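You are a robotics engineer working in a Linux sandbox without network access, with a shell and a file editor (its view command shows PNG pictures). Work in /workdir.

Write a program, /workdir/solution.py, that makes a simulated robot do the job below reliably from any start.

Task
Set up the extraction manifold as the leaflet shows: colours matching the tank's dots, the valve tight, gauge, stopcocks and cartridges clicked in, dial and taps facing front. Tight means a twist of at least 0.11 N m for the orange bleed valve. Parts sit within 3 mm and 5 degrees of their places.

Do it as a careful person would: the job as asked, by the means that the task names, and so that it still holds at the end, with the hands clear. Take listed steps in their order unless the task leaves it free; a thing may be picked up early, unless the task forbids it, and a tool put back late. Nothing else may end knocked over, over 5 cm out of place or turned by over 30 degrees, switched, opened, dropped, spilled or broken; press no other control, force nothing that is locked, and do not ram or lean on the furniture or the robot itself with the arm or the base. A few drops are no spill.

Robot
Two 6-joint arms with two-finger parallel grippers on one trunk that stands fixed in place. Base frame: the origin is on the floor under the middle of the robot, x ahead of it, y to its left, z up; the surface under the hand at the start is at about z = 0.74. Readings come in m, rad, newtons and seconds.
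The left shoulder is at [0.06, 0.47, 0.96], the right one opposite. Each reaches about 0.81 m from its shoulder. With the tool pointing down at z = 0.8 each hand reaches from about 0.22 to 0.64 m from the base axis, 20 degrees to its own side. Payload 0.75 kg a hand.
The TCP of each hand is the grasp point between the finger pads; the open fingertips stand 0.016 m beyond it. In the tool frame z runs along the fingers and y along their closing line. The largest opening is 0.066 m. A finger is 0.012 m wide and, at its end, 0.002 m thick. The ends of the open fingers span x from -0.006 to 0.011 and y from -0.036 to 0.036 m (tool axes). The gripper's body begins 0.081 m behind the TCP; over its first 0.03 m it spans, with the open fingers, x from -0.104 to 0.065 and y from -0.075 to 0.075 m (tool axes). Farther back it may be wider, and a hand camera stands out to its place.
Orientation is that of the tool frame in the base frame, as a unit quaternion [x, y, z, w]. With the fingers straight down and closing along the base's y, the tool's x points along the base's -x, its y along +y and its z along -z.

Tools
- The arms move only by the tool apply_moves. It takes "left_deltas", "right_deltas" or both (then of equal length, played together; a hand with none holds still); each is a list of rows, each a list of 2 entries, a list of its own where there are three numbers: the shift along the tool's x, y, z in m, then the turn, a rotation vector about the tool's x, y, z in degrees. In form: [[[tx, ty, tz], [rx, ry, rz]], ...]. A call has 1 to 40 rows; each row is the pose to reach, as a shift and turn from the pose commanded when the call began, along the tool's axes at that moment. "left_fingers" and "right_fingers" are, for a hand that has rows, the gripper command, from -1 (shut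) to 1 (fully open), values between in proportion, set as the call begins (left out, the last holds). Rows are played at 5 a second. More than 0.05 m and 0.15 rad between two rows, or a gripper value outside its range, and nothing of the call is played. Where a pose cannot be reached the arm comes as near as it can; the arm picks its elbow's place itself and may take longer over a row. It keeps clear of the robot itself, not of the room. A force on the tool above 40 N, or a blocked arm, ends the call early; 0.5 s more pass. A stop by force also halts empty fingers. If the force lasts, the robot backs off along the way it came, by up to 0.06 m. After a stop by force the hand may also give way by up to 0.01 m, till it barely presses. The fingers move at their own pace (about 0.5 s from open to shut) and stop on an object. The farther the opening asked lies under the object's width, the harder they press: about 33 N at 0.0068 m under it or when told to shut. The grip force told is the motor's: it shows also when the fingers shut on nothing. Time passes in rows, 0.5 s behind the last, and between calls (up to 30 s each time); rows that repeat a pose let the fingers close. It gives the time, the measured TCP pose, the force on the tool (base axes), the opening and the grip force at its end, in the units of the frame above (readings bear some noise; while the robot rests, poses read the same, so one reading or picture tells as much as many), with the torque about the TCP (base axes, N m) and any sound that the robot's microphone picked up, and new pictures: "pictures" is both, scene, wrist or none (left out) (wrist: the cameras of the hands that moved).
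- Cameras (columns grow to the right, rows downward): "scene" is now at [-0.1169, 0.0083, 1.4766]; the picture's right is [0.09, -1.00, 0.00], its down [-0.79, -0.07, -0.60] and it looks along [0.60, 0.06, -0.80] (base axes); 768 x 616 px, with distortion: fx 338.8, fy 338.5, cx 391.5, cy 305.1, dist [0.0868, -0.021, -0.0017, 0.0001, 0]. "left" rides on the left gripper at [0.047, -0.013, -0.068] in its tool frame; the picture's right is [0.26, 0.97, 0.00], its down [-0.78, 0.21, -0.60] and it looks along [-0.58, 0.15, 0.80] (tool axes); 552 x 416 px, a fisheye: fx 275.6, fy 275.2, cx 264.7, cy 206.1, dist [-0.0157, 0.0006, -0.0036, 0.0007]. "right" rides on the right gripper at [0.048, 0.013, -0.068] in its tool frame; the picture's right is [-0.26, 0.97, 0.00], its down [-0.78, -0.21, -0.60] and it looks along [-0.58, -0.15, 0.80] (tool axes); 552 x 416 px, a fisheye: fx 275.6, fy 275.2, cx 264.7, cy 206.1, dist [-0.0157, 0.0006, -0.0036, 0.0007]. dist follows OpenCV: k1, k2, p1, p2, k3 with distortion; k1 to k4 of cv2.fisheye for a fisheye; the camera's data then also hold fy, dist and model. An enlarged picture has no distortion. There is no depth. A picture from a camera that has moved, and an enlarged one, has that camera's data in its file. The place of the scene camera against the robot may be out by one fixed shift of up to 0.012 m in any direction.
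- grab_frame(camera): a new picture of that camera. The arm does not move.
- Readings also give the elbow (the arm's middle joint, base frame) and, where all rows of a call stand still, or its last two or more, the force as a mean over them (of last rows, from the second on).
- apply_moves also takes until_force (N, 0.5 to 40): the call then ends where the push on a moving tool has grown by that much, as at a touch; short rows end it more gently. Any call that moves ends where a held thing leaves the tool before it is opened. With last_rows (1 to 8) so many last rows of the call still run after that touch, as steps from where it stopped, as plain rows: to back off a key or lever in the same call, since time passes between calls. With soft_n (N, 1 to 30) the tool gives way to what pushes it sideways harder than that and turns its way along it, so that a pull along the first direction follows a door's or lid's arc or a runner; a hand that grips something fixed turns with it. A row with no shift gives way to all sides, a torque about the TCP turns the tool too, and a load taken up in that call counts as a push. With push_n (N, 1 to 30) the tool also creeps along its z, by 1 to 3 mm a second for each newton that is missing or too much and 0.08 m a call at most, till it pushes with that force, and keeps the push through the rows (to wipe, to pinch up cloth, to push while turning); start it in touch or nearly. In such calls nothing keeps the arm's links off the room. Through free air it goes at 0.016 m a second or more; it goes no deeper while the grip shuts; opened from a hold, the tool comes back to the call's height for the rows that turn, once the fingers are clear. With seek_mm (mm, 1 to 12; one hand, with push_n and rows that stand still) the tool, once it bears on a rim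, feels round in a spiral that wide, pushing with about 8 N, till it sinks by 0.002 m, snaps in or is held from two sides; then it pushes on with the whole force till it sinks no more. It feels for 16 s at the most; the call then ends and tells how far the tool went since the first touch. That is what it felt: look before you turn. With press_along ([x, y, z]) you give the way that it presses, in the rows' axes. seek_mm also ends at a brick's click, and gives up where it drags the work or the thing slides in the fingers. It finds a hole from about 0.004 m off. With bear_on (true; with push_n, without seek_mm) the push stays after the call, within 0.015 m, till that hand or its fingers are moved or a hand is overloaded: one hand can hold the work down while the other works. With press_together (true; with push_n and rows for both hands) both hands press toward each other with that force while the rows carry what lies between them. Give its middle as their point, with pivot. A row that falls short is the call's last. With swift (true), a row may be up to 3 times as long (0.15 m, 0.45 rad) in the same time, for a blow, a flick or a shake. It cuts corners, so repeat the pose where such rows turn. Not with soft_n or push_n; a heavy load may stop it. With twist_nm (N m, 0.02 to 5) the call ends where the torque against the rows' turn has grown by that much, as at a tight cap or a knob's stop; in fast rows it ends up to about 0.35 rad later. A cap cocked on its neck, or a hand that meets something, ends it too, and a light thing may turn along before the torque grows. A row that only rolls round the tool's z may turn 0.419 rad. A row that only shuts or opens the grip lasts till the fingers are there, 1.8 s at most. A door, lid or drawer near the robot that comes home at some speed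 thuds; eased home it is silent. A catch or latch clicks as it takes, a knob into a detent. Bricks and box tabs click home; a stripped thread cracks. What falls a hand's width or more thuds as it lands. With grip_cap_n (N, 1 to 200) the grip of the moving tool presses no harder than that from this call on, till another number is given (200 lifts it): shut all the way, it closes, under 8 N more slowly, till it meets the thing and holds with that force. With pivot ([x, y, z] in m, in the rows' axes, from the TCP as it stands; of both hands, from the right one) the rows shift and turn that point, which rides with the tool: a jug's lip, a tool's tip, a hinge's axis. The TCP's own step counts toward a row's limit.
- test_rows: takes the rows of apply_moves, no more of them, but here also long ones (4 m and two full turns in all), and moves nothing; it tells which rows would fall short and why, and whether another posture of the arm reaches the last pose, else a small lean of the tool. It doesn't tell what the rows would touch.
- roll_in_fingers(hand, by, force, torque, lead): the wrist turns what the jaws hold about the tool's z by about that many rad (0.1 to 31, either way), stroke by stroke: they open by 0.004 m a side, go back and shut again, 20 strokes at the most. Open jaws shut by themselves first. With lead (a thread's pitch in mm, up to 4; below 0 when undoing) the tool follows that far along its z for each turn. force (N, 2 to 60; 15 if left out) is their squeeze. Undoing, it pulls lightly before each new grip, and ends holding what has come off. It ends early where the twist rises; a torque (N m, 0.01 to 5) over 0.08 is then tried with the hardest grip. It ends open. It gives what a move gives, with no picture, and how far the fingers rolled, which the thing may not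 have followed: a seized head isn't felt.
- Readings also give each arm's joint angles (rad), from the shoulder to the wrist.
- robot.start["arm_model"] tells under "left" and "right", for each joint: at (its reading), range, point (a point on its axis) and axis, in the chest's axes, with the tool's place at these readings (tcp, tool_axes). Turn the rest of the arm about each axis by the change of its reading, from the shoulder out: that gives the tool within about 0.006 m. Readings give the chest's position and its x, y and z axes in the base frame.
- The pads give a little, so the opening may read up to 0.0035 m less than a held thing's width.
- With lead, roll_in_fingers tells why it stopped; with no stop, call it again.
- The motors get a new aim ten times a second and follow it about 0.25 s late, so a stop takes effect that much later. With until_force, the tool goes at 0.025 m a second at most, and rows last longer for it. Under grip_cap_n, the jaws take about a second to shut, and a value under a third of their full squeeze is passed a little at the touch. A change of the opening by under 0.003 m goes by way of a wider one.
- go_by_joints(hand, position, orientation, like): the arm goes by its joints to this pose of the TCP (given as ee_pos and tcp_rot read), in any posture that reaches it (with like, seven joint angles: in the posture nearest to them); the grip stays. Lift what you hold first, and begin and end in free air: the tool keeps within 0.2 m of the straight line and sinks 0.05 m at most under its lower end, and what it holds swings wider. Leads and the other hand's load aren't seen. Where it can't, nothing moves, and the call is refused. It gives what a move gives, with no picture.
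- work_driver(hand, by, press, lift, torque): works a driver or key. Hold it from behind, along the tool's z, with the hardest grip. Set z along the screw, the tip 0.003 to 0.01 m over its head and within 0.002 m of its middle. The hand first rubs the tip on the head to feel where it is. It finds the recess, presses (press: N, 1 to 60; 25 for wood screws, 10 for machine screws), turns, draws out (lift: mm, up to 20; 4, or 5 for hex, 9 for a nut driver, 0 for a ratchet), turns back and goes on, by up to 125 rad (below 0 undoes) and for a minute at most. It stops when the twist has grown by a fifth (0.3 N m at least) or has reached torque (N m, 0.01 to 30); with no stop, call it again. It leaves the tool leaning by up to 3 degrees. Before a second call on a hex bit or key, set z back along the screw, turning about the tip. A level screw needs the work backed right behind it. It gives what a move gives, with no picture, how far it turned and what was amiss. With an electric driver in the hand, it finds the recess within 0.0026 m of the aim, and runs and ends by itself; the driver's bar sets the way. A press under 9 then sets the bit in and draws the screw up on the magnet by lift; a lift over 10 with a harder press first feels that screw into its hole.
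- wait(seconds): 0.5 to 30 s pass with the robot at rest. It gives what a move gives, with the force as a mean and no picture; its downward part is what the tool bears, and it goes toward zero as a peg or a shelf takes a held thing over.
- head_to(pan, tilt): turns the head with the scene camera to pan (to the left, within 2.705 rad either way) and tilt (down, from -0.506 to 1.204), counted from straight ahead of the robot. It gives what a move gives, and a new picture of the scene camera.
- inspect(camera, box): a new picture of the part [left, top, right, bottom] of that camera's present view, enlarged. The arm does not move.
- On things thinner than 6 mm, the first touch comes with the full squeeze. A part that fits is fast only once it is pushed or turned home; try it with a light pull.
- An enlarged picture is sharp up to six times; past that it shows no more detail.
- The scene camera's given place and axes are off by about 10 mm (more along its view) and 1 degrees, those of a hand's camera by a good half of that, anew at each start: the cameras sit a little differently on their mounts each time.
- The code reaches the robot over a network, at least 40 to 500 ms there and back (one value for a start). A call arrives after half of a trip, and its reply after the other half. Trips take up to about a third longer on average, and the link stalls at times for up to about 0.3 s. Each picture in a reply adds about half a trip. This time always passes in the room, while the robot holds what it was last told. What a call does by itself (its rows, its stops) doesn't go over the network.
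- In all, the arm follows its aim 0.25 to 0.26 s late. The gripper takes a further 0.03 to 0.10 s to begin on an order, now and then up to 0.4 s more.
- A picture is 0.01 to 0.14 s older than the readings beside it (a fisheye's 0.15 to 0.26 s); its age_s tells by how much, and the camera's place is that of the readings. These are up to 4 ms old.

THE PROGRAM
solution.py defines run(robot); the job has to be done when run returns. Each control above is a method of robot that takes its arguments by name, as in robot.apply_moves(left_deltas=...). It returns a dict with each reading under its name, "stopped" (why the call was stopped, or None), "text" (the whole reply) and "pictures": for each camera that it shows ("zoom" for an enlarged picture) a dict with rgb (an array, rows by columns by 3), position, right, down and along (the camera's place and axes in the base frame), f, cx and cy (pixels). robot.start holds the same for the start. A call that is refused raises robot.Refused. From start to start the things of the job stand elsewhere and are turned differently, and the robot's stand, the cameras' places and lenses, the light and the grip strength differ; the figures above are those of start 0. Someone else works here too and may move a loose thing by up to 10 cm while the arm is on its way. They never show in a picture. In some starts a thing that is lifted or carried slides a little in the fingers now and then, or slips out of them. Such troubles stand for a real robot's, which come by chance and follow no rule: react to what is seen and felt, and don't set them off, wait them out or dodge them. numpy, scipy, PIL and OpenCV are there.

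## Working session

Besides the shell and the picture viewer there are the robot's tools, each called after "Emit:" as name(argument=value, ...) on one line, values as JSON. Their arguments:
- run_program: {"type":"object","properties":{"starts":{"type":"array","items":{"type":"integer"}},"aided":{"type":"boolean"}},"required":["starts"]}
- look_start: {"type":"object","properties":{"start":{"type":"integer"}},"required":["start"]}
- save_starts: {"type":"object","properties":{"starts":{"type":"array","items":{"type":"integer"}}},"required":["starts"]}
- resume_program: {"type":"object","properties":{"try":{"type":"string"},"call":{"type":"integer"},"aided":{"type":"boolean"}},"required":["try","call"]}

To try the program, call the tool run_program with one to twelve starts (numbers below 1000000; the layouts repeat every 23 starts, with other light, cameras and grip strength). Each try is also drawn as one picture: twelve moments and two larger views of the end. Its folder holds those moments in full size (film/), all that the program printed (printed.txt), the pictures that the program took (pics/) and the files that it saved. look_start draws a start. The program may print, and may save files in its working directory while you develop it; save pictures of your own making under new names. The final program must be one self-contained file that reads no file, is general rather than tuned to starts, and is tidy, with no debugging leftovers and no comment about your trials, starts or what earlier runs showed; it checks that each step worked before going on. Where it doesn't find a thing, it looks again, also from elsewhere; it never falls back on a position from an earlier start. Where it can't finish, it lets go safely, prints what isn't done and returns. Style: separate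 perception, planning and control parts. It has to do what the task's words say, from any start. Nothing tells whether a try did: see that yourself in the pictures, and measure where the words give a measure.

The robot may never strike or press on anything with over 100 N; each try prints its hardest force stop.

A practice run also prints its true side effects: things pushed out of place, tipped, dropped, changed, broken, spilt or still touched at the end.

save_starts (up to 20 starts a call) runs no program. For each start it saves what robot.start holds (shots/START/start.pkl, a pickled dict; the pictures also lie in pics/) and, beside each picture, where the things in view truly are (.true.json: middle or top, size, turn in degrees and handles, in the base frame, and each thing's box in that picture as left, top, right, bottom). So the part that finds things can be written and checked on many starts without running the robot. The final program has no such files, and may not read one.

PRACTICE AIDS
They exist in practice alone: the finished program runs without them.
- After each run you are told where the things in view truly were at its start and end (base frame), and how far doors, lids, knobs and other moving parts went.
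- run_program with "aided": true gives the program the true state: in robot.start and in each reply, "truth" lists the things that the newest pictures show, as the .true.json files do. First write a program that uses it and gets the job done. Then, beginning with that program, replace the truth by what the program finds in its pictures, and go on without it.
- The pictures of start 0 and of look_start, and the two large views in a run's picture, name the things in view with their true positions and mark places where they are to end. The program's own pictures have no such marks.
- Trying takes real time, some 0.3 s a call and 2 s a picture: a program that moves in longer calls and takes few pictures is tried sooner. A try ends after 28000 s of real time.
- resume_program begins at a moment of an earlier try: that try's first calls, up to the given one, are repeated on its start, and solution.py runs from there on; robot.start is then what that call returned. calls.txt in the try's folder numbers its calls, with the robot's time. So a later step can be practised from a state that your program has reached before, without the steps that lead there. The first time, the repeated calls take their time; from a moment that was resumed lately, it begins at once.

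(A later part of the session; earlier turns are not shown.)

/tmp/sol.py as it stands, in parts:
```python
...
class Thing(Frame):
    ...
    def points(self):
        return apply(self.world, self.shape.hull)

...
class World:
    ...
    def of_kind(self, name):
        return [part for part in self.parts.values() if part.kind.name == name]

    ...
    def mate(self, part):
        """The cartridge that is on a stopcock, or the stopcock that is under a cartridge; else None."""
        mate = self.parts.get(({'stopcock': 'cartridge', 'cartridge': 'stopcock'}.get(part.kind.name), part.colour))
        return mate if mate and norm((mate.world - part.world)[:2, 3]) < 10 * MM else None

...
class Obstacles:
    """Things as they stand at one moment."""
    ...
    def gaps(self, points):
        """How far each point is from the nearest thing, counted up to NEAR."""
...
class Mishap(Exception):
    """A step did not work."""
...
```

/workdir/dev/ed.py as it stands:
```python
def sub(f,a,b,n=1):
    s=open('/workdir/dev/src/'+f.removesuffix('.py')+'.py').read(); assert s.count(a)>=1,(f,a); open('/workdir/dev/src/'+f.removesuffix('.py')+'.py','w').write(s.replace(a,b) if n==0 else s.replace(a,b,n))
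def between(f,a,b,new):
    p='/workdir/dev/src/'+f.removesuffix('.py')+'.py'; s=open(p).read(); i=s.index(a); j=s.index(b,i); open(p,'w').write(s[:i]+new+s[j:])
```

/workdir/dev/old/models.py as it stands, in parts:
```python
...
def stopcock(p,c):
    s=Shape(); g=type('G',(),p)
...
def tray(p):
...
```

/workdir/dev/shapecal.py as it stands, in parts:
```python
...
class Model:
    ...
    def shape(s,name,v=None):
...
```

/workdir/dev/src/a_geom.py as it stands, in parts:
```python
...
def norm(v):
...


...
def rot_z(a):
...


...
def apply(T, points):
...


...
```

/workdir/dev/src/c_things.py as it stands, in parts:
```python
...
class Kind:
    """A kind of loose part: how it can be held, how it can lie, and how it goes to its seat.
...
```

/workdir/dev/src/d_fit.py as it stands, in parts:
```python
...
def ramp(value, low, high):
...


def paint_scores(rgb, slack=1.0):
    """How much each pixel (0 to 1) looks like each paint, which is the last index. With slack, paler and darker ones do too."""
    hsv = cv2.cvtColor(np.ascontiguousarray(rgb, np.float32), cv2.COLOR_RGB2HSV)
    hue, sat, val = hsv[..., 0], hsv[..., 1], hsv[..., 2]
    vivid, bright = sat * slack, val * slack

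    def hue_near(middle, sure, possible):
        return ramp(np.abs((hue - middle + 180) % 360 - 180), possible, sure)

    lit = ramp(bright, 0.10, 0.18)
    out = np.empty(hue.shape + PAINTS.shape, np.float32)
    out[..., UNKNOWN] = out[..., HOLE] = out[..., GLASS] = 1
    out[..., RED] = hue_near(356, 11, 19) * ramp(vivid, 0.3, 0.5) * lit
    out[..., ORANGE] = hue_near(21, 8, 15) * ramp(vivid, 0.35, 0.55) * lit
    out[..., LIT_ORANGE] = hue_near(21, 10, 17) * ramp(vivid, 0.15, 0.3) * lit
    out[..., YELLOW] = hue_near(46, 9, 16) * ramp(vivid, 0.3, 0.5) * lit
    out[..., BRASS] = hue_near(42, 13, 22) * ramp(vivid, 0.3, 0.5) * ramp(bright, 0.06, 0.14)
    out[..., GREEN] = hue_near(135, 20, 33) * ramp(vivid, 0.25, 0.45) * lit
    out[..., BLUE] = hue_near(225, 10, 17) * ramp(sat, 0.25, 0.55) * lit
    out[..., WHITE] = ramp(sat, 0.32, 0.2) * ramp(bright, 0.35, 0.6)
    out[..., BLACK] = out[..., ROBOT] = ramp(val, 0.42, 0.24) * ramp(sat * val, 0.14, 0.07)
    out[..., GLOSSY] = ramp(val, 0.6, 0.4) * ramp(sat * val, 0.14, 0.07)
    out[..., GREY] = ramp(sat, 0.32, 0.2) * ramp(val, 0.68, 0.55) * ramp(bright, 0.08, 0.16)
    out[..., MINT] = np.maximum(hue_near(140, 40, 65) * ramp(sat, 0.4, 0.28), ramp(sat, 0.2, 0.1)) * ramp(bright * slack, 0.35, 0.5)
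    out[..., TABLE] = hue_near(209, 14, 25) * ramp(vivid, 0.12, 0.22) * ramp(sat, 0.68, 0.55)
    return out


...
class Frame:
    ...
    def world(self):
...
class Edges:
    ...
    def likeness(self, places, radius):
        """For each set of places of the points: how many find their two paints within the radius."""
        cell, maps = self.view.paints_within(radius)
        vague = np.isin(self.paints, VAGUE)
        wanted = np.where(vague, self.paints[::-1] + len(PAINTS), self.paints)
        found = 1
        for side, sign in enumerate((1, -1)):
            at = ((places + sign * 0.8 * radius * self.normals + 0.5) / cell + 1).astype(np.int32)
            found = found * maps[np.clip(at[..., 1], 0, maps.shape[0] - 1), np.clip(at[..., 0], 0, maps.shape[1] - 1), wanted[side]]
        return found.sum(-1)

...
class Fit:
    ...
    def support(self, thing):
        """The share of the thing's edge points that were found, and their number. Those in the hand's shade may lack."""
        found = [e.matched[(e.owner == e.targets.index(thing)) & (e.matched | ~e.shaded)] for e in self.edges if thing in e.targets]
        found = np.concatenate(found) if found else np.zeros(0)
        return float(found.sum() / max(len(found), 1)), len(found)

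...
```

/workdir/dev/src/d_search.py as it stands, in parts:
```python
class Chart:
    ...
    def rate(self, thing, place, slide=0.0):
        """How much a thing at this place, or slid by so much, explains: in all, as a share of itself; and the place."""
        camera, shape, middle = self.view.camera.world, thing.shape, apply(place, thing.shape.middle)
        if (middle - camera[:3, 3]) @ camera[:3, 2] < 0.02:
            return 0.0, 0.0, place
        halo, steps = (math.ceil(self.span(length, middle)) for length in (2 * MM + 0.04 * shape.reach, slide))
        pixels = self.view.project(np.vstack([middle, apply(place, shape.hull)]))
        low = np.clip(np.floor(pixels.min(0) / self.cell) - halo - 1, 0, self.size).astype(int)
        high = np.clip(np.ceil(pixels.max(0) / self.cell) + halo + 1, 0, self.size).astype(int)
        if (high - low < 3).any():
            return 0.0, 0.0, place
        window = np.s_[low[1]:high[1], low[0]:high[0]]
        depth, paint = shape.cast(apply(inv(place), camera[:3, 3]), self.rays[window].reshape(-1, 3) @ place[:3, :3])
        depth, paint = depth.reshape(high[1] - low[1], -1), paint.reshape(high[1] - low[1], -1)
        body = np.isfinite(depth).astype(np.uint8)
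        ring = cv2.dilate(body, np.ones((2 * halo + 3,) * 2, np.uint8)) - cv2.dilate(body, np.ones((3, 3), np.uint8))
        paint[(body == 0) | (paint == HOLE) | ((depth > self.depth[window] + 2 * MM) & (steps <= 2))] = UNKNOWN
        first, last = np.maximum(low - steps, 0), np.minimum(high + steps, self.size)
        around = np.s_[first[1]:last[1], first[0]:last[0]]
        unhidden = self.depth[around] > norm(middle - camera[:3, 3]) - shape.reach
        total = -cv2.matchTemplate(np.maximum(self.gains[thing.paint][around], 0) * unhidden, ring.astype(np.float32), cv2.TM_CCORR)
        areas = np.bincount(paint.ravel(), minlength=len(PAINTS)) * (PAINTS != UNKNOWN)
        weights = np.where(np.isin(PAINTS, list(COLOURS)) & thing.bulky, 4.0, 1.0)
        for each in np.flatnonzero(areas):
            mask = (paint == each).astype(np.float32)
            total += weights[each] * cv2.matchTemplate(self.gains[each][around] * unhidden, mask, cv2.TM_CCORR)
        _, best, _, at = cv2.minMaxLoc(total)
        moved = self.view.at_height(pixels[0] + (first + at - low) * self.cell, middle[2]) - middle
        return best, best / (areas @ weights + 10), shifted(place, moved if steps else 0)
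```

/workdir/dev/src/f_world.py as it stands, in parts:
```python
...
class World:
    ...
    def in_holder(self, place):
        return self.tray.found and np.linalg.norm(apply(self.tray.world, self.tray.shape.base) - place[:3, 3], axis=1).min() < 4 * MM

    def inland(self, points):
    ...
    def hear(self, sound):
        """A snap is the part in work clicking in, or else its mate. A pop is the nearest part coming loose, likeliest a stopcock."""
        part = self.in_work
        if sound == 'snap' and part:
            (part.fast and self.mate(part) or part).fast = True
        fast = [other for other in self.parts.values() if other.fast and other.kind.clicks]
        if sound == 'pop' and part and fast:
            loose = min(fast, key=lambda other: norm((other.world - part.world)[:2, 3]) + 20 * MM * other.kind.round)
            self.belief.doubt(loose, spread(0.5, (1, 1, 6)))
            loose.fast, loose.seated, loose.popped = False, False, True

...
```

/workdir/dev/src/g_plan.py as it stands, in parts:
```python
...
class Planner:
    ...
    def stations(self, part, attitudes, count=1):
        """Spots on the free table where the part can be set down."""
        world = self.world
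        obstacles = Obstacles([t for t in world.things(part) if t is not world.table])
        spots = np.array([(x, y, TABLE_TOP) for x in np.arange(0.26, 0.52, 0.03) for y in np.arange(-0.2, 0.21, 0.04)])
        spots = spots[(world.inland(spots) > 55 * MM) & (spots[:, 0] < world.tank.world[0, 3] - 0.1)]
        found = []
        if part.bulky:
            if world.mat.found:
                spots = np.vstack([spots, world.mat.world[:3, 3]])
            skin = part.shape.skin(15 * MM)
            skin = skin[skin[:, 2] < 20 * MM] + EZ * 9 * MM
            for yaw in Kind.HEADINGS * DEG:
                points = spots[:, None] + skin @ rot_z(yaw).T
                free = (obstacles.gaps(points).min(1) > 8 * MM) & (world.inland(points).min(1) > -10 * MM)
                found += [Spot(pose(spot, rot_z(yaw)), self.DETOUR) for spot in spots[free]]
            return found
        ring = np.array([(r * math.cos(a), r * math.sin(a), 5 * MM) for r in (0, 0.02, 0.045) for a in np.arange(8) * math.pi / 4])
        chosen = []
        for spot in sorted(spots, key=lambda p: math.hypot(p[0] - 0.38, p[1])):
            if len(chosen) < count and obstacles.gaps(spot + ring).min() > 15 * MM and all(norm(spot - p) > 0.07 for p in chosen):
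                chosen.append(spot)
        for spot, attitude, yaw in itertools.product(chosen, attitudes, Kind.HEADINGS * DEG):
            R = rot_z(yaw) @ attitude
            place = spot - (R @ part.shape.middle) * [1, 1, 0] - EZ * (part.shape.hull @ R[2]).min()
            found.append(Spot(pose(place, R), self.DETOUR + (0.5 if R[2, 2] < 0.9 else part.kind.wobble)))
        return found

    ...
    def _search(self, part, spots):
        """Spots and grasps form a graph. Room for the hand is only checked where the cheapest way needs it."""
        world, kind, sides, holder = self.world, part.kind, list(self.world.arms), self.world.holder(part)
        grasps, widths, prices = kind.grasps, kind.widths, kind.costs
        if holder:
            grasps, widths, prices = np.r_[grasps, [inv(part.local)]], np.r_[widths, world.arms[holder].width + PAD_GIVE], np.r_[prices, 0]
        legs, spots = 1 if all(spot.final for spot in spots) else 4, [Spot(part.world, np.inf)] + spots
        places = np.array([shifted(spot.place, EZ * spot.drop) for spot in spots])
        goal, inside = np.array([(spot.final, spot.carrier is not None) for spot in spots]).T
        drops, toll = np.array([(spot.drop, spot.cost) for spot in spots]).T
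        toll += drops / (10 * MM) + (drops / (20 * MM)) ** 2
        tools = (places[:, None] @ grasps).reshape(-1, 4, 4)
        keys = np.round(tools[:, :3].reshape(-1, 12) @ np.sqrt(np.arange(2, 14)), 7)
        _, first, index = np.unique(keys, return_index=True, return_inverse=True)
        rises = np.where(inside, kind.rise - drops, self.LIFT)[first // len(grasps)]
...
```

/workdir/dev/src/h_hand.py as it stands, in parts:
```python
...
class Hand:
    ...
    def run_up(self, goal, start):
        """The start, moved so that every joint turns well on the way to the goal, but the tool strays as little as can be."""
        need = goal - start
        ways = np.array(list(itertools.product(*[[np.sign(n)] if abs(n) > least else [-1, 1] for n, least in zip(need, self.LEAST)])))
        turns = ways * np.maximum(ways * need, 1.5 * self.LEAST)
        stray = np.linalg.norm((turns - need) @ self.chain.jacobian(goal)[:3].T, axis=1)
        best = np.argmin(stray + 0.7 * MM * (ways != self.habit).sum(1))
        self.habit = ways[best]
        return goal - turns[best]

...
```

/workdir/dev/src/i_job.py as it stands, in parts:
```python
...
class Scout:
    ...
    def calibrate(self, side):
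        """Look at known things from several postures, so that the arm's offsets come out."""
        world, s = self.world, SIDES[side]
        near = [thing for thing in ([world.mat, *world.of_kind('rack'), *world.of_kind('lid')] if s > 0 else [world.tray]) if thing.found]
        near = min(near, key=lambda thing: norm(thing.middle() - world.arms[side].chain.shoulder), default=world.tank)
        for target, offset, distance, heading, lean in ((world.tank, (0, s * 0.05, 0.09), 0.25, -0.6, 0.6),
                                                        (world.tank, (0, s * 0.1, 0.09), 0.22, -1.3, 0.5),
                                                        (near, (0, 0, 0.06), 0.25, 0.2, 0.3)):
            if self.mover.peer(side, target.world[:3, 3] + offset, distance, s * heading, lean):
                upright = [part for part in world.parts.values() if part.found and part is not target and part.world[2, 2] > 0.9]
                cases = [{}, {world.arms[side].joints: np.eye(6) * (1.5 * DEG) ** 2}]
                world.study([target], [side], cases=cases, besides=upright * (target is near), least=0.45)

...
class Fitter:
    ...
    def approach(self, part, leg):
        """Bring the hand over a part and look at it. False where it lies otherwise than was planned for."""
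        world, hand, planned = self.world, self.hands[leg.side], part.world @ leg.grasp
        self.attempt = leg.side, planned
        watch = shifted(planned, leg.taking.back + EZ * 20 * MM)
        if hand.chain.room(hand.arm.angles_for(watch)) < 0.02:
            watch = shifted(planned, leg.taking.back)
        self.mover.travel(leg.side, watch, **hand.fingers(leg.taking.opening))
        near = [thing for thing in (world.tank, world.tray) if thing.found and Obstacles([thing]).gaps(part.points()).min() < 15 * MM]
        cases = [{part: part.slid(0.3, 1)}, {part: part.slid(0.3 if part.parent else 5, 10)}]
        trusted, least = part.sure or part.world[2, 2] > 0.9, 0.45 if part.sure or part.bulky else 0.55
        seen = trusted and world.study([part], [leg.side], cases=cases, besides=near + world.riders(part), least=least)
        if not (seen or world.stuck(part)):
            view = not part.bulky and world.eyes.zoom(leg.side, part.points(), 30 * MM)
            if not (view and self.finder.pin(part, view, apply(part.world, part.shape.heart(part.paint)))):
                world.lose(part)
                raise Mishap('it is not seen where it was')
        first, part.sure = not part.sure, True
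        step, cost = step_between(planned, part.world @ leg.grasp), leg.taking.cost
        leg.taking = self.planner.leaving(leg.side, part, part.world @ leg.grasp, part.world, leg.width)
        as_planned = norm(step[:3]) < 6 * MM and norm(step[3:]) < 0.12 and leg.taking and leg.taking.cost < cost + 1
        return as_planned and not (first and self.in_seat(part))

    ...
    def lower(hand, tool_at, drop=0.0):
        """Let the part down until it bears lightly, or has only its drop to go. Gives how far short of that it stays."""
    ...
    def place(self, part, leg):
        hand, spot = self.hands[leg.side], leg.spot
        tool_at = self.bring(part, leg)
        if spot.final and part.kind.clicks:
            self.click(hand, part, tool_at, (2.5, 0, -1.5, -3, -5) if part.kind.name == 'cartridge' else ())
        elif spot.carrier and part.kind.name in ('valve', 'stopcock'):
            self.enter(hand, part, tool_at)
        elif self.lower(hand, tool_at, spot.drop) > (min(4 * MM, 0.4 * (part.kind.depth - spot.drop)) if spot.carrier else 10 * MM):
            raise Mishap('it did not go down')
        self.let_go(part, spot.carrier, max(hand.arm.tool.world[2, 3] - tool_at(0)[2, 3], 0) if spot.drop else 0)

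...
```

```bash
cd /workdir; export OPENBLAS_NUM_THREADS=1; cat > /tmp/e3.py <<'E'
from ed import *
sub('d_fit', """    out[..., MINT] = np.maximum(hue_near(140, 40, 65) * ramp(sat, 0.4, 0.28), ramp(sat, 0.2, 0.1)) * ramp(bright * slack, 0.35, 0.5)
""", """    pale = np.maximum(hue_near(140, 40, 65) * ramp(sat, 0.4, 0.28), ramp(sat, 0.2, 0.1))
    out[..., MINT] = pale * ramp(bright * slack, 0.35, 0.5)
""")
sub('d_fit', """            found = found * maps[np.clip(at[..., 1], 0, maps.shape[0] - 1), np.clip(at[..., 0], 0, maps.shape[1] - 1), wanted[side]]
""", """            rows, columns = np.clip(at[..., 1], 0, maps.shape[0] - 1), np.clip(at[..., 0], 0, maps.shape[1] - 1)
            found = found * maps[rows, columns, wanted[side]]
""")
sub('d_fit', """(e.matched | ~e.shaded)] for e in self.edges if thing in e.targets]""", """(e.matched | ~e.shaded)]
                 for e in self.edges if thing in e.targets]""")
sub('d_search', """        total = -cv2.matchTemplate(np.maximum(self.gains[thing.paint][around], 0) * unhidden, ring.astype(np.float32), cv2.TM_CCORR)
""", """        unexplained = np.maximum(self.gains[thing.paint][around], 0) * unhidden
        total = -cv2.matchTemplate(unexplained, ring.astype(np.float32), cv2.TM_CCORR)
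""")
sub('f_world', """        return self.tray.found and np.linalg.norm(apply(self.tray.world, self.tray.shape.base) - place[:3, 3], axis=1).min() < 4 * MM
""", """        holders = apply(self.tray.world, self.tray.shape.base)
        return self.tray.found and np.linalg.norm(holders - place[:3, 3], axis=1).min() < 4 * MM
""")
sub('f_world', "A snap is the part in work clicking in, or else its mate. A pop is the nearest part coming loose, likeliest a stopcock.", "A snap is the part in work clicking in, or its mate. A pop is the nearest part coming loose, likeliest a stopcock.")
sub('g_plan', """for r in (0, 0.02, 0.045) for a in np.arange(8) * math.pi / 4])""", """for r in (0, 0.02, 0.045) for a in Kind.HEADINGS[::3] * DEG])""")
sub('g_plan', """        ring = np.array([(r * math.cos(a), r * math.sin(a), 5 * MM) for r in (0, 0.02, 0.045) for a in Kind.HEADINGS[::3] * DEG])""", """        ring = np.array([rot_z(a) @ (r, 0, 5 * MM) for r in (0, 0.02, 0.045) for a in Kind.HEADINGS[::3] * DEG])""")
sub('g_plan', """            grasps, widths, prices = np.r_[grasps, [inv(part.local)]], np.r_[widths, world.arms[holder].width + PAD_GIVE], np.r_[prices, 0]
""", """            grasps, prices = np.r_[grasps, [inv(part.local)]], np.r_[prices, 0]
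            widths = np.r_[widths, world.arms[holder].width + PAD_GIVE]
""")
sub('h_hand', """        ways = np.array(list(itertools.product(*[[np.sign(n)] if abs(n) > least else [-1, 1] for n, least in zip(need, self.LEAST)])))
""", """        choices = [[np.sign(turn)] if abs(turn) > least else [-1, 1] for turn, least in zip(need, self.LEAST)]
        ways = np.array(list(itertools.product(*choices)))
""")
sub('i_job', """        near = [thing for thing in ([world.mat, *world.of_kind('rack'), *world.of_kind('lid')] if s > 0 else [world.tray]) if thing.found]
        near = min(near, key=""", """        own = [world.mat, *world.of_kind('rack'), *world.of_kind('lid')] if s > 0 else [world.tray]
        own = [thing for thing in own if thing.found]
        near = min(own, key=""")
sub('i_job', """        near = [thing for thing in (world.tank, world.tray) if thing.found and Obstacles([thing]).gaps(part.points()).min() < 15 * MM]
""", """        near = [thing for thing in (world.tank, world.tray)
                if thing.found and Obstacles([thing]).gaps(part.points()).min() < 15 * MM]
""")
sub('i_job', """        elif self.lower(hand, tool_at, spot.drop) > (min(4 * MM, 0.4 * (part.kind.depth - spot.drop)) if spot.carrier else 10 * MM):
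            raise Mishap('it did not go down')
""", """        else:
            leeway = min(4 * MM, 0.4 * (part.kind.depth - spot.drop)) if spot.carrier else 10 * MM
            if self.lower(hand, tool_at, spot.drop) > leeway:
                raise Mishap('it did not go down')
""")
E
PYTHONPATH=dev python3 /tmp/e3.py; sed -n 296,315p dev/src/d_fit.py; dev/build; python3 -m pyflakes solution.py 2>&1 | head; python3 dev/t_find.py 38; cp -r dev/src dev/src_050
```

```text
        worth = worth * np.sqrt(here / (here.max(1, keepdims=True) + 1e-6))
        best = np.argsort(-worth, axis=1)[:, :3]
        before, here, after, self.worth = (np.take_along_axis(v, best, 1) for v in (before, here, after, worth))
        fine = np.clip(0.5 * (before - after) / np.minimum(before - 2 * here + after, -1e-9), -0.5, 0.5)
        self.offsets = (best - (n - side) + fine) * step

    def likeness(self, places, radius):
        """For each set of places of the points: how many find their two paints within the radius."""
        cell, maps = self.view.paints_within(radius)
        vague = np.isin(self.paints, VAGUE)
        wanted = np.where(vague, self.paints[::-1] + len(PAINTS), self.paints)
        found = 1
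        for side, sign in enumerate((1, -1)):
            at = ((places + sign * 0.8 * radius * self.normals + 0.5) / cell + 1).astype(np.int32)
            rows, columns = np.clip(at[..., 1], 0, maps.shape[0] - 1), np.clip(at[..., 0], 0, maps.shape[1] - 1)
            found = found * maps[rows, columns, wanted[side]]
        return found.sum(-1)

    def slopes(self, frames, way=None):
        """How far each point moves along its normal (or another way in the picture) for a step of each frame."""
2706 solution.py
 lines over 130, longest 130
python3.13: No module named pyflakes
== 38 36s pics 17 bias [15. -2. -1.] tank 0.77 tray 0.74 mat 0.88 min sup 0.85 gauge [689.   0.   0. 689.]
```

Emit:
run_program(starts=[20,21,22,83,94,109,97,104,99,92])

```text
start 20: the program ran to its end; ended at 1165 s after 940 calls; force stops 0; side effects: none; picture: runs/050_start20/film.png
truly, at the start (base frame, m): white tube rack middle [0.353, 0.329, 0.794], turned -110.0 degrees; cream manifold lid middle [0.505, 0.38, 0.772], turned 93.0 degrees; red collection tube middle [0.533, -0.347, 0.787], turned -90.0 degrees; yellow collection tube middle [0.533, -0.239, 0.787], turned -90.0 degrees; green collection tube middle [0.533, -0.401, 0.787], turned -90.0 degrees; blue collection tube middle [0.533, -0.293, 0.787], turned -90.0 degrees; red stopcock middle [0.354, -0.293, 0.766], turned -90.0 degrees; red extraction cartridge middle [0.473, -0.401, 0.786], turned -90.0 degrees; yellow stopcock middle [0.374, -0.411, 0.765], turned 32.0 degrees; yellow extraction cartridge middle [0.473, -0.347, 0.786], turned -90.0 degrees; green stopcock middle [0.354, -0.239, 0.766], turned -90.0 degrees; green extraction cartridge middle [0.473, -0.293, 0.786],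 turned -90.0 degrees; blue stopcock middle [0.354, -0.347, 0.766], turned -90.0 degrees; blue extraction cartridge middle [0.46, -0.222, 0.786], turned 26.0 degrees; vacuum gauge middle [0.414, -0.374, 0.78], turned -90.0 degrees; orange bleed valve middle [0.414, -0.266, 0.765], turned -90.0 degrees
truly, at the end (base frame, m): white tube rack middle [0.486, 0.011, 0.798], turned 90.0 degrees; cream manifold lid middle [0.486, 0.01, 0.868], turned -90.0 degrees; red collection tube middle [0.486, 0.092, 0.795], turned -75.0 degrees; yellow collection tube middle [0.486, 0.051, 0.795], turned -121.0 degrees; green collection tube middle [0.486, -0.03, 0.795], turned -76.0 degrees; blue collection tube middle [0.486, -0.071, 0.795], turned -16.0 degrees; red stopcock middle [0.481, 0.092, 0.879], turned -88.0 degrees; red extraction cartridge middle [0.485, 0.092, 0.923], turned -164.0 degrees; yellow stopcock middle [0.482, 0.051, 0.879], turned -88.0 degrees; yellow extraction cartridge middle [0.486, 0.051, 0.923], turned -179.0 degrees; green stopcock middle [0.482, -0.031, 0.879], turned -90.0 degrees; green extraction cartridge middle [0.486, -0.031, 0.923], turned -106.0 degrees; blue stopcock middle [0.482, -0.072, 0.879], turned -89.0 degrees; blue extraction cartridge middle [0.486, -0.072, 0.923], turned 11.0 degrees; vacuum gauge middle [0.485, -0.148, 0.811], turned -91.0 degrees; orange bleed valve middle [0.484, 0.168, 0.796], turned -29.0 degrees
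The manifold is set up.

start 21: the program ran to its end; ended at 1691 s after 1155 calls; force stops 0; side effects: none; picture: runs/050_start21/film.png
truly, at the start (base frame, m): white tube rack middle [0.347, 0.431, 0.792], turned -63.0 degrees; cream manifold lid middle [0.633, 0.367, 0.769], turned 84.0 degrees; red collection tube middle [0.599, -0.357, 0.787], turned -90.0 degrees; yellow collection tube middle [0.599, -0.249, 0.787], turned -90.0 degrees; green collection tube middle [0.599, -0.411, 0.787], turned -90.0 degrees; blue collection tube middle [0.599, -0.303, 0.787], turned -90.0 degrees; red stopcock middle [0.42, -0.303, 0.766], turned -90.0 degrees; red extraction cartridge middle [0.539, -0.411, 0.786], turned -90.0 degrees; yellow stopcock middle [0.42, -0.411, 0.766], turned -90.0 degrees; yellow extraction cartridge middle [0.539, -0.357, 0.786], turned -90.0 degrees; green stopcock middle [0.416, -0.263, 0.765], turned -131.0 degrees; green extraction cartridge middle [0.539, -0.303, 0.786], turned -90.0 degrees; blue stopcock middle [0.42, -0.357, 0.766], turned -90.0 degrees; blue extraction cartridge middle [0.539, -0.249, 0.786], turned -90.0 degrees; vacuum gauge middle [0.48, -0.384, 0.78], turned -90.0 degrees; orange bleed valve middle [0.48, -0.276, 0.765], turned -90.0 degrees
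truly, at the end (base frame, m): white tube rack middle [0.533, 0.01, 0.798], turned 91.0 degrees; cream manifold lid middle [0.534, 0.011, 0.868], turned -89.0 degrees; red collection tube middle [0.533, 0.092, 0.795], turned 46.0 degrees; yellow collection tube middle [0.534, 0.051, 0.795], turned 31.0 degrees; green collection tube middle [0.534, -0.031, 0.795], turned -90.0 degrees; blue collection tube middle [0.534, -0.072, 0.795], turned -14.0 degrees; red stopcock middle [0.529, 0.093, 0.879], turned -89.0 degrees; red extraction cartridge middle [0.533, 0.093, 0.923], turned -118.0 degrees; yellow stopcock middle [0.529, 0.052, 0.879], turned -89.0 degrees; yellow extraction cartridge middle [0.533, 0.052, 0.923], turned -149.0 degrees; green stopcock middle [0.53, -0.03, 0.879], turned -88.0 degrees; green extraction cartridge middle [0.534, -0.03, 0.923], turned -89.0 degrees; blue stopcock middle [0.531, -0.071, 0.879], turned -89.0 degrees; blue extraction cartridge middle [0.535, -0.071, 0.923], turned -44.0 degrees; vacuum gauge middle [0.535, -0.147, 0.811], turned -90.0 degrees; orange bleed valve middle [0.531, 0.169, 0.796], turned -63.0 degrees
The manifold is set up.

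start 22: the program ran to its end; ended at 2316 s after 2018 calls; force stops 0; side effects: none; picture: runs/050_start22/film.png
truly, at the start (base frame, m): white tube rack middle [0.413, 0.338, 0.793], turned -68.0 degrees; cream manifold lid middle [0.661, 0.311, 0.772], turned -47.0 degrees; red collection tube middle [0.629, -0.409, 0.787], turned -92.0 degrees; yellow collection tube middle [0.633, -0.301, 0.787], turned -92.0 degrees; green collection tube middle [0.627, -0.463, 0.787], turned -92.0 degrees; blue collection tube middle [0.631, -0.355, 0.787], turned -92.0 degrees; red stopcock middle [0.452, -0.348, 0.766], turned -92.0 degrees; red extraction cartridge middle [0.567, -0.46, 0.786], turned -92.0 degrees; yellow stopcock middle [0.448, -0.456, 0.766], turned -92.0 degrees; yellow extraction cartridge middle [0.569, -0.406, 0.786], turned -92.0 degrees; green stopcock middle [0.463, -0.214, 0.745], turned -20.0 degrees; green extraction cartridge middle [0.571, -0.352, 0.786], turned -92.0 degrees; blue stopcock middle [0.445, -0.414, 0.765], turned 146.0 degrees; blue extraction cartridge middle [0.573, -0.298, 0.786], turned -92.0 degrees; vacuum gauge middle [0.509, -0.431, 0.78], turned -92.0 degrees; orange bleed valve middle [0.513, -0.323, 0.765], turned -92.0 degrees
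truly, at the end (base frame, m): white tube rack middle [0.577, -0.041, 0.798], turned -89.0 degrees; cream manifold lid middle [0.577, -0.04, 0.868], turned -88.0 degrees; red collection tube middle [0.575, 0.041, 0.795], turned -121.0 degrees; yellow collection tube middle [0.576, -0.001, 0.795], turned -91.0 degrees; green collection tube middle [0.578, -0.082, 0.795], turned -84.0 degrees; blue collection tube middle [0.578, -0.124, 0.795], turned -121.0 degrees; red stopcock middle [0.57, 0.042, 0.879], turned -90.0 degrees; red extraction cartridge middle [0.574, 0.042, 0.923], turned -119.0 degrees; yellow stopcock middle [0.572, 0.001, 0.879], turned -87.0 degrees; yellow extraction cartridge middle [0.576, 0.001, 0.923], turned -133.0 degrees; green stopcock middle [0.575, -0.081, 0.879], turned -86.0 degrees; green extraction cartridge middle [0.579, -0.081, 0.923], turned -42.0 degrees; blue stopcock middle [0.577, -0.122, 0.879], turned -87.0 degrees; blue extraction cartridge middle [0.581, -0.122, 0.923], turned -103.0 degrees; vacuum gauge middle [0.583, -0.198, 0.811], turned -89.0 degrees; orange bleed valve middle [0.57, 0.118, 0.796], turned -43.0 degrees
gauge: it has turned in the fingers
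lid: it is not seen where it was
green stopcock: it did not stay where it was put
green stopcock: it is not found
green stopcock: it is not found
green stopcock: it is not found
green stopcock: it is not found
green stopcock: it did not stay where it was put
red stopcock: it is not seen in the fingers, or its seat is not
red stopcock: it is not seen in the fingers, or its seat is not
red stopcock: it is not seen in the fingers, or its seat is not
red stopcock: there is no room for the hand as it holds the part
The manifold is set up.

start 83: the program ran to its end; ended at 1830 s after 1307 calls; force stops 0; side effects: none; picture: runs/050_start83/film.png
truly, at the start (base frame, m): white tube rack middle [0.363, 0.227, 0.79], turned 130.0 degrees; cream manifold lid middle [0.612, 0.364, 0.771], turned -3.0 degrees; red collection tube middle [0.583, -0.297, 0.787], turned -90.0 degrees; yellow collection tube middle [0.583, -0.189, 0.787], turned -90.0 degrees; green collection tube middle [0.583, -0.351, 0.787], turned -90.0 degrees; blue collection tube middle [0.583, -0.243, 0.787], turned -90.0 degrees; red stopcock middle [0.404, -0.243, 0.766], turned -90.0 degrees; red extraction cartridge middle [0.523, -0.351, 0.786], turned -90.0 degrees; yellow stopcock middle [0.424, -0.366, 0.765], turned -169.0 degrees; yellow extraction cartridge middle [0.523, -0.297, 0.786], turned -90.0 degrees; green stopcock middle [0.404, -0.189, 0.766], turned -90.0 degrees; green extraction cartridge middle [0.523, -0.243, 0.786], turned -90.0 degrees; blue stopcock middle [0.404, -0.297, 0.766], turned -90.0 degrees; blue extraction cartridge middle [0.523, -0.189, 0.786], turned -90.0 degrees; vacuum gauge middle [0.464, -0.324, 0.78], turned -90.0 degrees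; orange bleed valve middle [0.479, -0.236, 0.76], turned -30.0 degrees
truly, at the end (base frame, m): white tube rack middle [0.533, 0.06, 0.798], turned -90.0 degrees; cream manifold lid middle [0.534, 0.062, 0.868], turned -89.0 degrees; red collection tube middle [0.533, 0.142, 0.795], turned -75.0 degrees; yellow collection tube middle [0.533, 0.101, 0.795], turned -60.0 degrees; green collection tube middle [0.533, 0.02, 0.795], turned -119.0 degrees; blue collection tube middle [0.533, -0.022, 0.795], turned -59.0 degrees; red stopcock middle [0.529, 0.144, 0.879], turned -90.0 degrees; red extraction cartridge middle [0.533, 0.144, 0.923], turned -136.0 degrees; yellow stopcock middle [0.529, 0.103, 0.879], turned -89.0 degrees; yellow extraction cartridge middle [0.533, 0.103, 0.923], turned -74.0 degrees; green stopcock middle [0.53, 0.021, 0.879], turned -90.0 degrees; green extraction cartridge middle [0.534, 0.021, 0.923], turned -31.0 degrees; blue stopcock middle [0.531, -0.02, 0.879], turned -83.0 degrees; blue extraction cartridge middle [0.535, -0.02, 0.923], turned -101.0 degrees; vacuum gauge middle [0.535, -0.097, 0.811], turned -91.0 degrees; orange bleed valve middle [0.53, 0.219, 0.796], turned 110.0 degrees
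valve: it did not stay where it was put
green tube: it is not seen in the fingers, or its seat is not
yellow tube: it is not seen where it was
yellow stopcock: it is not seen where it was
yellow stopcock: it did not stay where it was put
red stopcock: it is not seen where it was
red cartridge: it is not seen in the fingers, or its seat is not
yellow cartridge: it is not seen where it was
yellow cartridge: it is not seen where it was
yellow cartridge: it is not seen where it was
yellow cartridge: it is not seen where it was
green cartridge: it is not seen where it was
blue cartridge: it is not seen where it was
blue cartridge: it is not seen where it was
The manifold is set up.

start 94: the program ran to its end; ended at 2121 s after 1351 calls; force stops 0; side effects: none; picture: runs/050_start94/film.png
truly, at the start (base frame, m): white tube rack middle [0.373, 0.383, 0.794], turned -55.0 degrees; cream manifold lid middle [0.599, 0.511, 0.772], turned 180.0 degrees; red collection tube middle [0.583, -0.247, 0.787], turned -90.0 degrees; yellow collection tube middle [0.583, -0.139, 0.787], turned -90.0 degrees; green collection tube middle [0.583, -0.301, 0.787], turned -90.0 degrees; blue collection tube middle [0.583, -0.193, 0.787], turned -90.0 degrees; red stopcock middle [0.404, -0.193, 0.766], turned -90.0 degrees; red extraction cartridge middle [0.533, -0.32, 0.786], turned -137.0 degrees; yellow stopcock middle [0.404, -0.301, 0.766], turned -90.0 degrees; yellow extraction cartridge middle [0.523, -0.247, 0.786], turned -90.0 degrees; green stopcock middle [0.404, -0.139, 0.766], turned -90.0 degrees; green extraction cartridge middle [0.523, -0.193, 0.786], turned -90.0 degrees; blue stopcock middle [0.404, -0.247, 0.766], turned -90.0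 degrees; blue extraction cartridge middle [0.523, -0.139, 0.786], turned -90.0 degrees; vacuum gauge middle [0.501, -0.441, 0.757], turned 126.0 degrees; orange bleed valve middle [0.461, -0.19, 0.76], turned -152.0 degrees
truly, at the end (base frame, m): white tube rack middle [0.532, 0.11, 0.798], turned -88.0 degrees; cream manifold lid middle [0.531, 0.111, 0.868], turned -88.0 degrees; red collection tube middle [0.53, 0.192, 0.795], turned -73.0 degrees; yellow collection tube middle [0.531, 0.151, 0.795], turned -28.0 degrees; green collection tube middle [0.534, 0.068, 0.795], turned 32.0 degrees; blue collection tube middle [0.534, 0.028, 0.795], turned -13.0 degrees; red stopcock middle [0.525, 0.192, 0.879], turned -87.0 degrees; red extraction cartridge middle [0.529, 0.193, 0.923], turned 90.0 degrees; yellow stopcock middle [0.526, 0.151, 0.879], turned -88.0 degrees; yellow extraction cartridge middle [0.53, 0.152, 0.923], turned 2.0 degrees; green stopcock middle [0.528, 0.069, 0.879], turned -89.0 degrees; green extraction cartridge middle [0.532, 0.07, 0.923], turned -28.0 degrees; blue stopcock middle [0.529, 0.029, 0.879], turned -89.0 degrees; blue extraction cartridge middle [0.533, 0.029, 0.923], turned -15.0 degrees; vacuum gauge middle [0.536, -0.047, 0.811], turned -89.0 degrees; orange bleed valve middle [0.526, 0.269, 0.796], turned 102.0 degrees
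valve: it is not seen where it was
rack: it did not go down
The manifold is set up.

start 109: the program ran to its end; ended at 1596 s after 1236 calls; force stops 0; side effects: none; picture: runs/050_start109/film.png
truly, at the start (base frame, m): white tube rack middle [0.366, 0.284, 0.79], turned 90.0 degrees; cream manifold lid middle [0.539, 0.439, 0.772], turned 117.0 degrees; red collection tube middle [0.632, -0.357, 0.787], turned -94.0 degrees; yellow collection tube middle [0.639, -0.25, 0.787], turned -94.0 degrees; green collection tube middle [0.628, -0.411, 0.787], turned -94.0 degrees; blue collection tube middle [0.635, -0.303, 0.787], turned -94.0 degrees; red stopcock middle [0.457, -0.292, 0.766], turned -94.0 degrees; red extraction cartridge middle [0.568, -0.407, 0.786], turned -94.0 degrees; yellow stopcock middle [0.45, -0.399, 0.766], turned -94.0 degrees; yellow extraction cartridge middle [0.554, -0.363, 0.759], turned -139.0 degrees; green stopcock middle [0.459, -0.254, 0.765], turned 92.0 degrees; green extraction cartridge middle [0.576, -0.299, 0.786], turned -94.0 degrees; blue stopcock middle [0.468, -0.319, 0.755], turned 153.0 degrees; blue extraction cartridge middle [0.579, -0.246, 0.786], turned -94.0 degrees; vacuum gauge middle [0.511, -0.376, 0.78], turned -94.0 degrees; orange bleed valve middle [0.519, -0.269, 0.765], turned -94.0 degrees
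truly, at the end (base frame, m): white tube rack middle [0.581, 0.009, 0.798], turned -89.0 degrees; cream manifold lid middle [0.583, 0.012, 0.868], turned -89.0 degrees; red collection tube middle [0.58, 0.092, 0.795], turned -18.0 degrees; yellow collection tube middle [0.581, 0.05, 0.795], turned -48.0 degrees; green collection tube middle [0.582, -0.032, 0.795], turned -18.0 degrees; blue collection tube middle [0.582, -0.073, 0.795], turned -48.0 degrees; red stopcock middle [0.578, 0.094, 0.879], turned -91.0 degrees; red extraction cartridge middle [0.582, 0.094, 0.923], turned -127.0 degrees; yellow stopcock middle [0.579, 0.053, 0.879], turned -88.0 degrees; yellow extraction cartridge middle [0.583, 0.053, 0.923], turned 105.0 degrees; green stopcock middle [0.579, -0.029, 0.879], turned -91.0 degrees; green extraction cartridge middle [0.583, -0.029, 0.923], turned -145.0 degrees; blue stopcock middle [0.58, -0.07, 0.879], turned -89.0 degrees; blue extraction cartridge middle [0.584, -0.07, 0.923], turned -63.0 degrees; vacuum gauge middle [0.585, -0.147, 0.811], turned -89.0 degrees; orange bleed valve middle [0.58, 0.169, 0.796], turned -63.0 degrees
green stopcock: the fingers did not shut on it
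red cartridge: it is not seen where it was
red cartridge: it is not seen where it was
The manifold is set up.

start 97: the program ran to its end; ended at 1690 s after 1141 calls; force stops 0; side effects: none; picture: runs/050_start97/film.png
truly, at the start (base frame, m): white tube rack middle [0.437, 0.3, 0.794], turned 60.0 degrees; cream manifold lid middle [0.609, 0.359, 0.772], turned 88.0 degrees; red collection tube middle [0.65, -0.41, 0.787], turned -91.0 degrees; yellow collection tube middle [0.652, -0.302, 0.787], turned -91.0 degrees; green collection tube middle [0.649, -0.464, 0.787], turned -91.0 degrees; blue collection tube middle [0.651, -0.356, 0.787], turned -91.0 degrees; red stopcock middle [0.472, -0.354, 0.766], turned -91.0 degrees; red extraction cartridge middle [0.589, -0.463, 0.786], turned -91.0 degrees; yellow stopcock middle [0.457, -0.47, 0.765], turned -32.0 degrees; yellow extraction cartridge middle [0.59, -0.409, 0.786], turned -91.0 degrees; green stopcock middle [0.473, -0.3, 0.766], turned -91.0 degrees; green extraction cartridge middle [0.591, -0.355, 0.786], turned -91.0 degrees; blue stopcock middle [0.473, -0.438, 0.761], turned 179.0 degrees; blue extraction cartridge middle [0.592, -0.301, 0.786], turned -91.0 degrees; vacuum gauge middle [0.538, -0.451, 0.78], turned -127.0 degrees; orange bleed valve middle [0.532, -0.328, 0.765], turned -91.0 degrees
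truly, at the end (base frame, m): white tube rack middle [0.581, -0.039, 0.798], turned 91.0 degrees; cream manifold lid middle [0.582, -0.038, 0.868], turned -88.0 degrees; red collection tube middle [0.58, 0.043, 0.795], turned -105.0 degrees; yellow collection tube middle [0.58, 0.003, 0.795], turned -90.0 degrees; green collection tube middle [0.582, -0.08, 0.795], turned -60.0 degrees; blue collection tube middle [0.582, -0.12, 0.795], turned -91.0 degrees; red stopcock middle [0.576, 0.044, 0.879], turned -88.0 degrees; red extraction cartridge middle [0.58, 0.044, 0.923], turned -134.0 degrees; yellow stopcock middle [0.577, 0.003, 0.879], turned -88.0 degrees; yellow extraction cartridge middle [0.581, 0.003, 0.923], turned -121.0 degrees; green stopcock middle [0.579, -0.079, 0.879], turned -89.0 degrees; green extraction cartridge middle [0.583, -0.079, 0.923], turned -90.0 degrees; blue stopcock middle [0.58, -0.12, 0.879], turned -89.0 degrees; blue extraction cartridge middle [0.584, -0.119, 0.923], turned -61.0 degrees; vacuum gauge middle [0.585, -0.196, 0.811], turned -89.0 degrees; orange bleed valve middle [0.578, 0.12, 0.796], turned -58.0 degrees
rack: stopped in row 9 (left hand): the held thing left the tool; the commanded pose is now the measured one
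red stopcock: it has turned in the fingers
The manifold is set up.

start 104: the program ran to its end; ended at 1626 s after 1230 calls; force stops 0; side effects: none; picture: runs/050_start104/film.png
truly, at the start (base frame, m): white tube rack middle [0.388, 0.347, 0.794], turned -100.0 degrees; cream manifold lid middle [0.575, 0.314, 0.772], turned 166.0 degrees; red collection tube middle [0.533, -0.397, 0.787], turned -90.0 degrees; yellow collection tube middle [0.533, -0.289, 0.787], turned -90.0 degrees; green collection tube middle [0.533, -0.451, 0.787], turned -90.0 degrees; blue collection tube middle [0.533, -0.343, 0.787], turned -90.0 degrees; red stopcock middle [0.327, -0.349, 0.755], turned -102.0 degrees; red extraction cartridge middle [0.473, -0.451, 0.786], turned -90.0 degrees; yellow stopcock middle [0.354, -0.451, 0.766], turned -90.0 degrees; yellow extraction cartridge middle [0.473, -0.397, 0.786], turned -90.0 degrees; green stopcock middle [0.354, -0.289, 0.766], turned -90.0 degrees; green extraction cartridge middle [0.473, -0.343, 0.786], turned -90.0 degrees; blue stopcock middle [0.354, -0.397, 0.766], turned -90.0 degrees; blue extraction cartridge middle [0.493, -0.296, 0.759], turned 155.0 degrees; vacuum gauge middle [0.414, -0.424, 0.78], turned -90.0 degrees; orange bleed valve middle [0.414, -0.316, 0.765], turned -90.0 degrees
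truly, at the end (base frame, m): white tube rack middle [0.484, -0.038, 0.798], turned 91.0 degrees; cream manifold lid middle [0.485, -0.041, 0.868], turned -90.0 degrees; red collection tube middle [0.484, 0.044, 0.795], turned -120.0 degrees; yellow collection tube middle [0.485, 0.004, 0.795], turned -44.0 degrees; green collection tube middle [0.485, -0.078, 0.795], turned -75.0 degrees; blue collection tube middle [0.486, -0.119, 0.795], turned -12.0 degrees; red stopcock middle [0.48, 0.041, 0.879], turned -89.0 degrees; red extraction cartridge middle [0.484, 0.041, 0.923], turned -151.0 degrees; yellow stopcock middle [0.481, 0.0, 0.879], turned -90.0 degrees; yellow extraction cartridge middle [0.485, 0.0, 0.923], turned -132.0 degrees; green stopcock middle [0.481, -0.082, 0.879], turned -90.0 degrees; green extraction cartridge middle [0.485, -0.082, 0.923], turned -90.0 degrees; blue stopcock middle [0.482, -0.123, 0.879], turned -89.0 degrees; blue extraction cartridge middle [0.486, -0.123, 0.923], turned -162.0 degrees; vacuum gauge middle [0.485, -0.198, 0.811], turned -90.0 degrees; orange bleed valve middle [0.483, 0.118, 0.796], turned -93.0 degrees
rack: it is not seen where it was
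red stopcock: there is no room for the hand as it holds the part
red stopcock: it did not click
red stopcock: it did not click
red stopcock: it is not seen in the fingers, or its seat is not
The manifold is set up.

start 99: the program ran to its end; ended at 1333 s after 1061 calls; force stops 0; side effects: none; picture: runs/050_start99/film.png
truly, at the start (base frame, m): white tube rack middle [0.409, 0.402, 0.794], turned 21.0 degrees; cream manifold lid middle [0.332, 0.139, 0.762], turned 85.0 degrees; red collection tube middle [0.533, -0.297, 0.787], turned -90.0 degrees; yellow collection tube middle [0.533, -0.189, 0.787], turned -90.0 degrees; green collection tube middle [0.533, -0.351, 0.787], turned -90.0 degrees; blue collection tube middle [0.533, -0.243, 0.787], turned -90.0 degrees; red stopcock middle [0.354, -0.243, 0.766], turned -90.0 degrees; red extraction cartridge middle [0.473, -0.351, 0.786], turned -90.0 degrees; yellow stopcock middle [0.354, -0.351, 0.766], turned -90.0 degrees; yellow extraction cartridge middle [0.473, -0.297, 0.786], turned -90.0 degrees; green stopcock middle [0.351, -0.2, 0.765], turned 118.0 degrees; green extraction cartridge middle [0.473, -0.243, 0.786], turned -90.0 degrees; blue stopcock middle [0.354, -0.297, 0.766], turned -90.0 degrees; blue extraction cartridge middle [0.46, -0.21, 0.786], turned 160.0 degrees; vacuum gauge middle [0.414, -0.324, 0.78], turned -90.0 degrees; orange bleed valve middle [0.403, -0.247, 0.763], turned -6.0 degrees
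truly, at the end (base frame, m): white tube rack middle [0.481, 0.059, 0.798], turned -89.0 degrees; cream manifold lid middle [0.482, 0.062, 0.868], turned -89.0 degrees; red collection tube middle [0.48, 0.141, 0.795], turned -74.0 degrees; yellow collection tube middle [0.481, 0.1, 0.795], turned -18.0 degrees; green collection tube middle [0.482, 0.018, 0.795], turned -60.0 degrees; blue collection tube middle [0.482, -0.023, 0.795], turned -14.0 degrees; red stopcock middle [0.476, 0.144, 0.879], turned -89.0 degrees; red extraction cartridge middle [0.48, 0.144, 0.923], turned -164.0 degrees; yellow stopcock middle [0.477, 0.103, 0.879], turned -90.0 degrees; yellow extraction cartridge middle [0.481, 0.103, 0.923], turned 179.0 degrees; green stopcock middle [0.479, 0.021, 0.879], turned -88.0 degrees; green extraction cartridge middle [0.483, 0.021, 0.923], turned -163.0 degrees; blue stopcock middle [0.48, -0.02, 0.879], turned -88.0 degrees; blue extraction cartridge middle [0.484, -0.02, 0.923], turned -169.0 degrees; vacuum gauge middle [0.485, -0.097, 0.811], turned -89.0 degrees; orange bleed valve middle [0.477, 0.219, 0.796], turned -155.0 degrees
The manifold is set up.

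start 92: the program ran to its end; ended at 1405 s after 1121 calls; force stops 0; side effects: none; picture: runs/050_start92/film.png
truly, at the start (base frame, m): white tube rack middle [0.387, 0.41, 0.794], turned -91.0 degrees; cream manifold lid middle [0.624, 0.205, 0.764], turned -85.0 degrees; red collection tube middle [0.551, -0.299, 0.787], turned -94.0 degrees; yellow collection tube middle [0.558, -0.192, 0.787], turned -94.0 degrees; green collection tube middle [0.547, -0.353, 0.787], turned -94.0 degrees; blue collection tube middle [0.554, -0.245, 0.787], turned -94.0 degrees; red stopcock middle [0.376, -0.234, 0.766], turned -94.0 degrees; red extraction cartridge middle [0.487, -0.349, 0.786], turned -94.0 degrees; yellow stopcock middle [0.369, -0.342, 0.766], turned -94.0 degrees; yellow extraction cartridge middle [0.491, -0.295, 0.786], turned -94.0 degrees; green stopcock middle [0.379, -0.18, 0.766], turned -94.0 degrees; green extraction cartridge middle [0.494, -0.242, 0.786], turned -94.0 degrees; blue stopcock middle [0.394, -0.292, 0.765], turned 147.0 degrees; blue extraction cartridge middle [0.515, -0.201, 0.759], turned -57.0 degrees; vacuum gauge middle [0.43, -0.319, 0.78], turned -94.0 degrees; orange bleed valve middle [0.437, -0.211, 0.765], turned -94.0 degrees
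truly, at the end (base frame, m): white tube rack middle [0.482, 0.06, 0.798], turned -89.0 degrees; cream manifold lid middle [0.483, 0.06, 0.868], turned -89.0 degrees; red collection tube middle [0.481, 0.142, 0.795], turned -73.0 degrees; yellow collection tube middle [0.481, 0.1, 0.795], turned -18.0 degrees; green collection tube middle [0.483, 0.019, 0.795], turned -48.0 degrees; blue collection tube middle [0.483, -0.023, 0.795], turned -53.0 degrees; red stopcock middle [0.477, 0.142, 0.879], turned -89.0 degrees; red extraction cartridge middle [0.481, 0.142, 0.923], turned -149.0 degrees; yellow stopcock middle [0.478, 0.101, 0.879], turned -89.0 degrees; yellow extraction cartridge middle [0.482, 0.101, 0.923], turned -153.0 degrees; green stopcock middle [0.479, 0.019, 0.879], turned -87.0 degrees; green extraction cartridge middle [0.483, 0.019, 0.923], turned -106.0 degrees; blue stopcock middle [0.48, -0.022, 0.879], turned -89.0 degrees; blue extraction cartridge middle [0.484, -0.022, 0.923], turned -136.0 degrees; vacuum gauge middle [0.485, -0.097, 0.811], turned -89.0 degrees; orange bleed valve middle [0.479, 0.219, 0.796], turned -32.0 degrees
gauge: it has turned in the fingers
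gauge: it has turned in the fingers
gauge: it has turned in the fingers
gauge: it has turned in the fingers
The manifold is set up.
```

```bash
cd /workdir; cp solution.py dev/solution_050.py
ls runs/050_start83 runs/050_start83/film; ls runs/050_start83/pics | wc -l;  ls runs/050_start83/pics | tail -4; cat runs/050_start83/pics/$(ls runs/050_start83/pics | grep json | tail -1); echo; tail -5 runs/050_start83/calls.txt | cut -c1-300; df -h /workdir | tail -1
```

```text
runs/050_start83:
calls.txt
film
film.png
pics
printed.txt
solution.py

runs/050_start83/film:
00_0s.png
01_64s.png
02_115s.png
03_179s.png
04_286s.png
05_455s.png
06_622s.png
07_812s.png
08_1000s.png
09_1230s.png
10_1515s.png
11_1830s.png
646
993_zoom.json
993_zoom.png
994_zoom.json
994_zoom.png
{"position": [0.3479, -0.3673, 0.8746], "right": [-0.7181, 0.6822, 0.1378], "down": [0.3801, 0.2186, 0.8988], "along": [0.5829, 0.6978, -0.4163], "f": 635.4, "cx": 292.8, "cy": 614.5, "age_s": 0.218}
1303 1824.3 s inspect
1304 1824.6 s inspect
1305 1828.4 s apply_moves
1306 1829.6 s wait
1307 1829.8 s inspect
/dev/vda        252G   11G   71G  13% /
```

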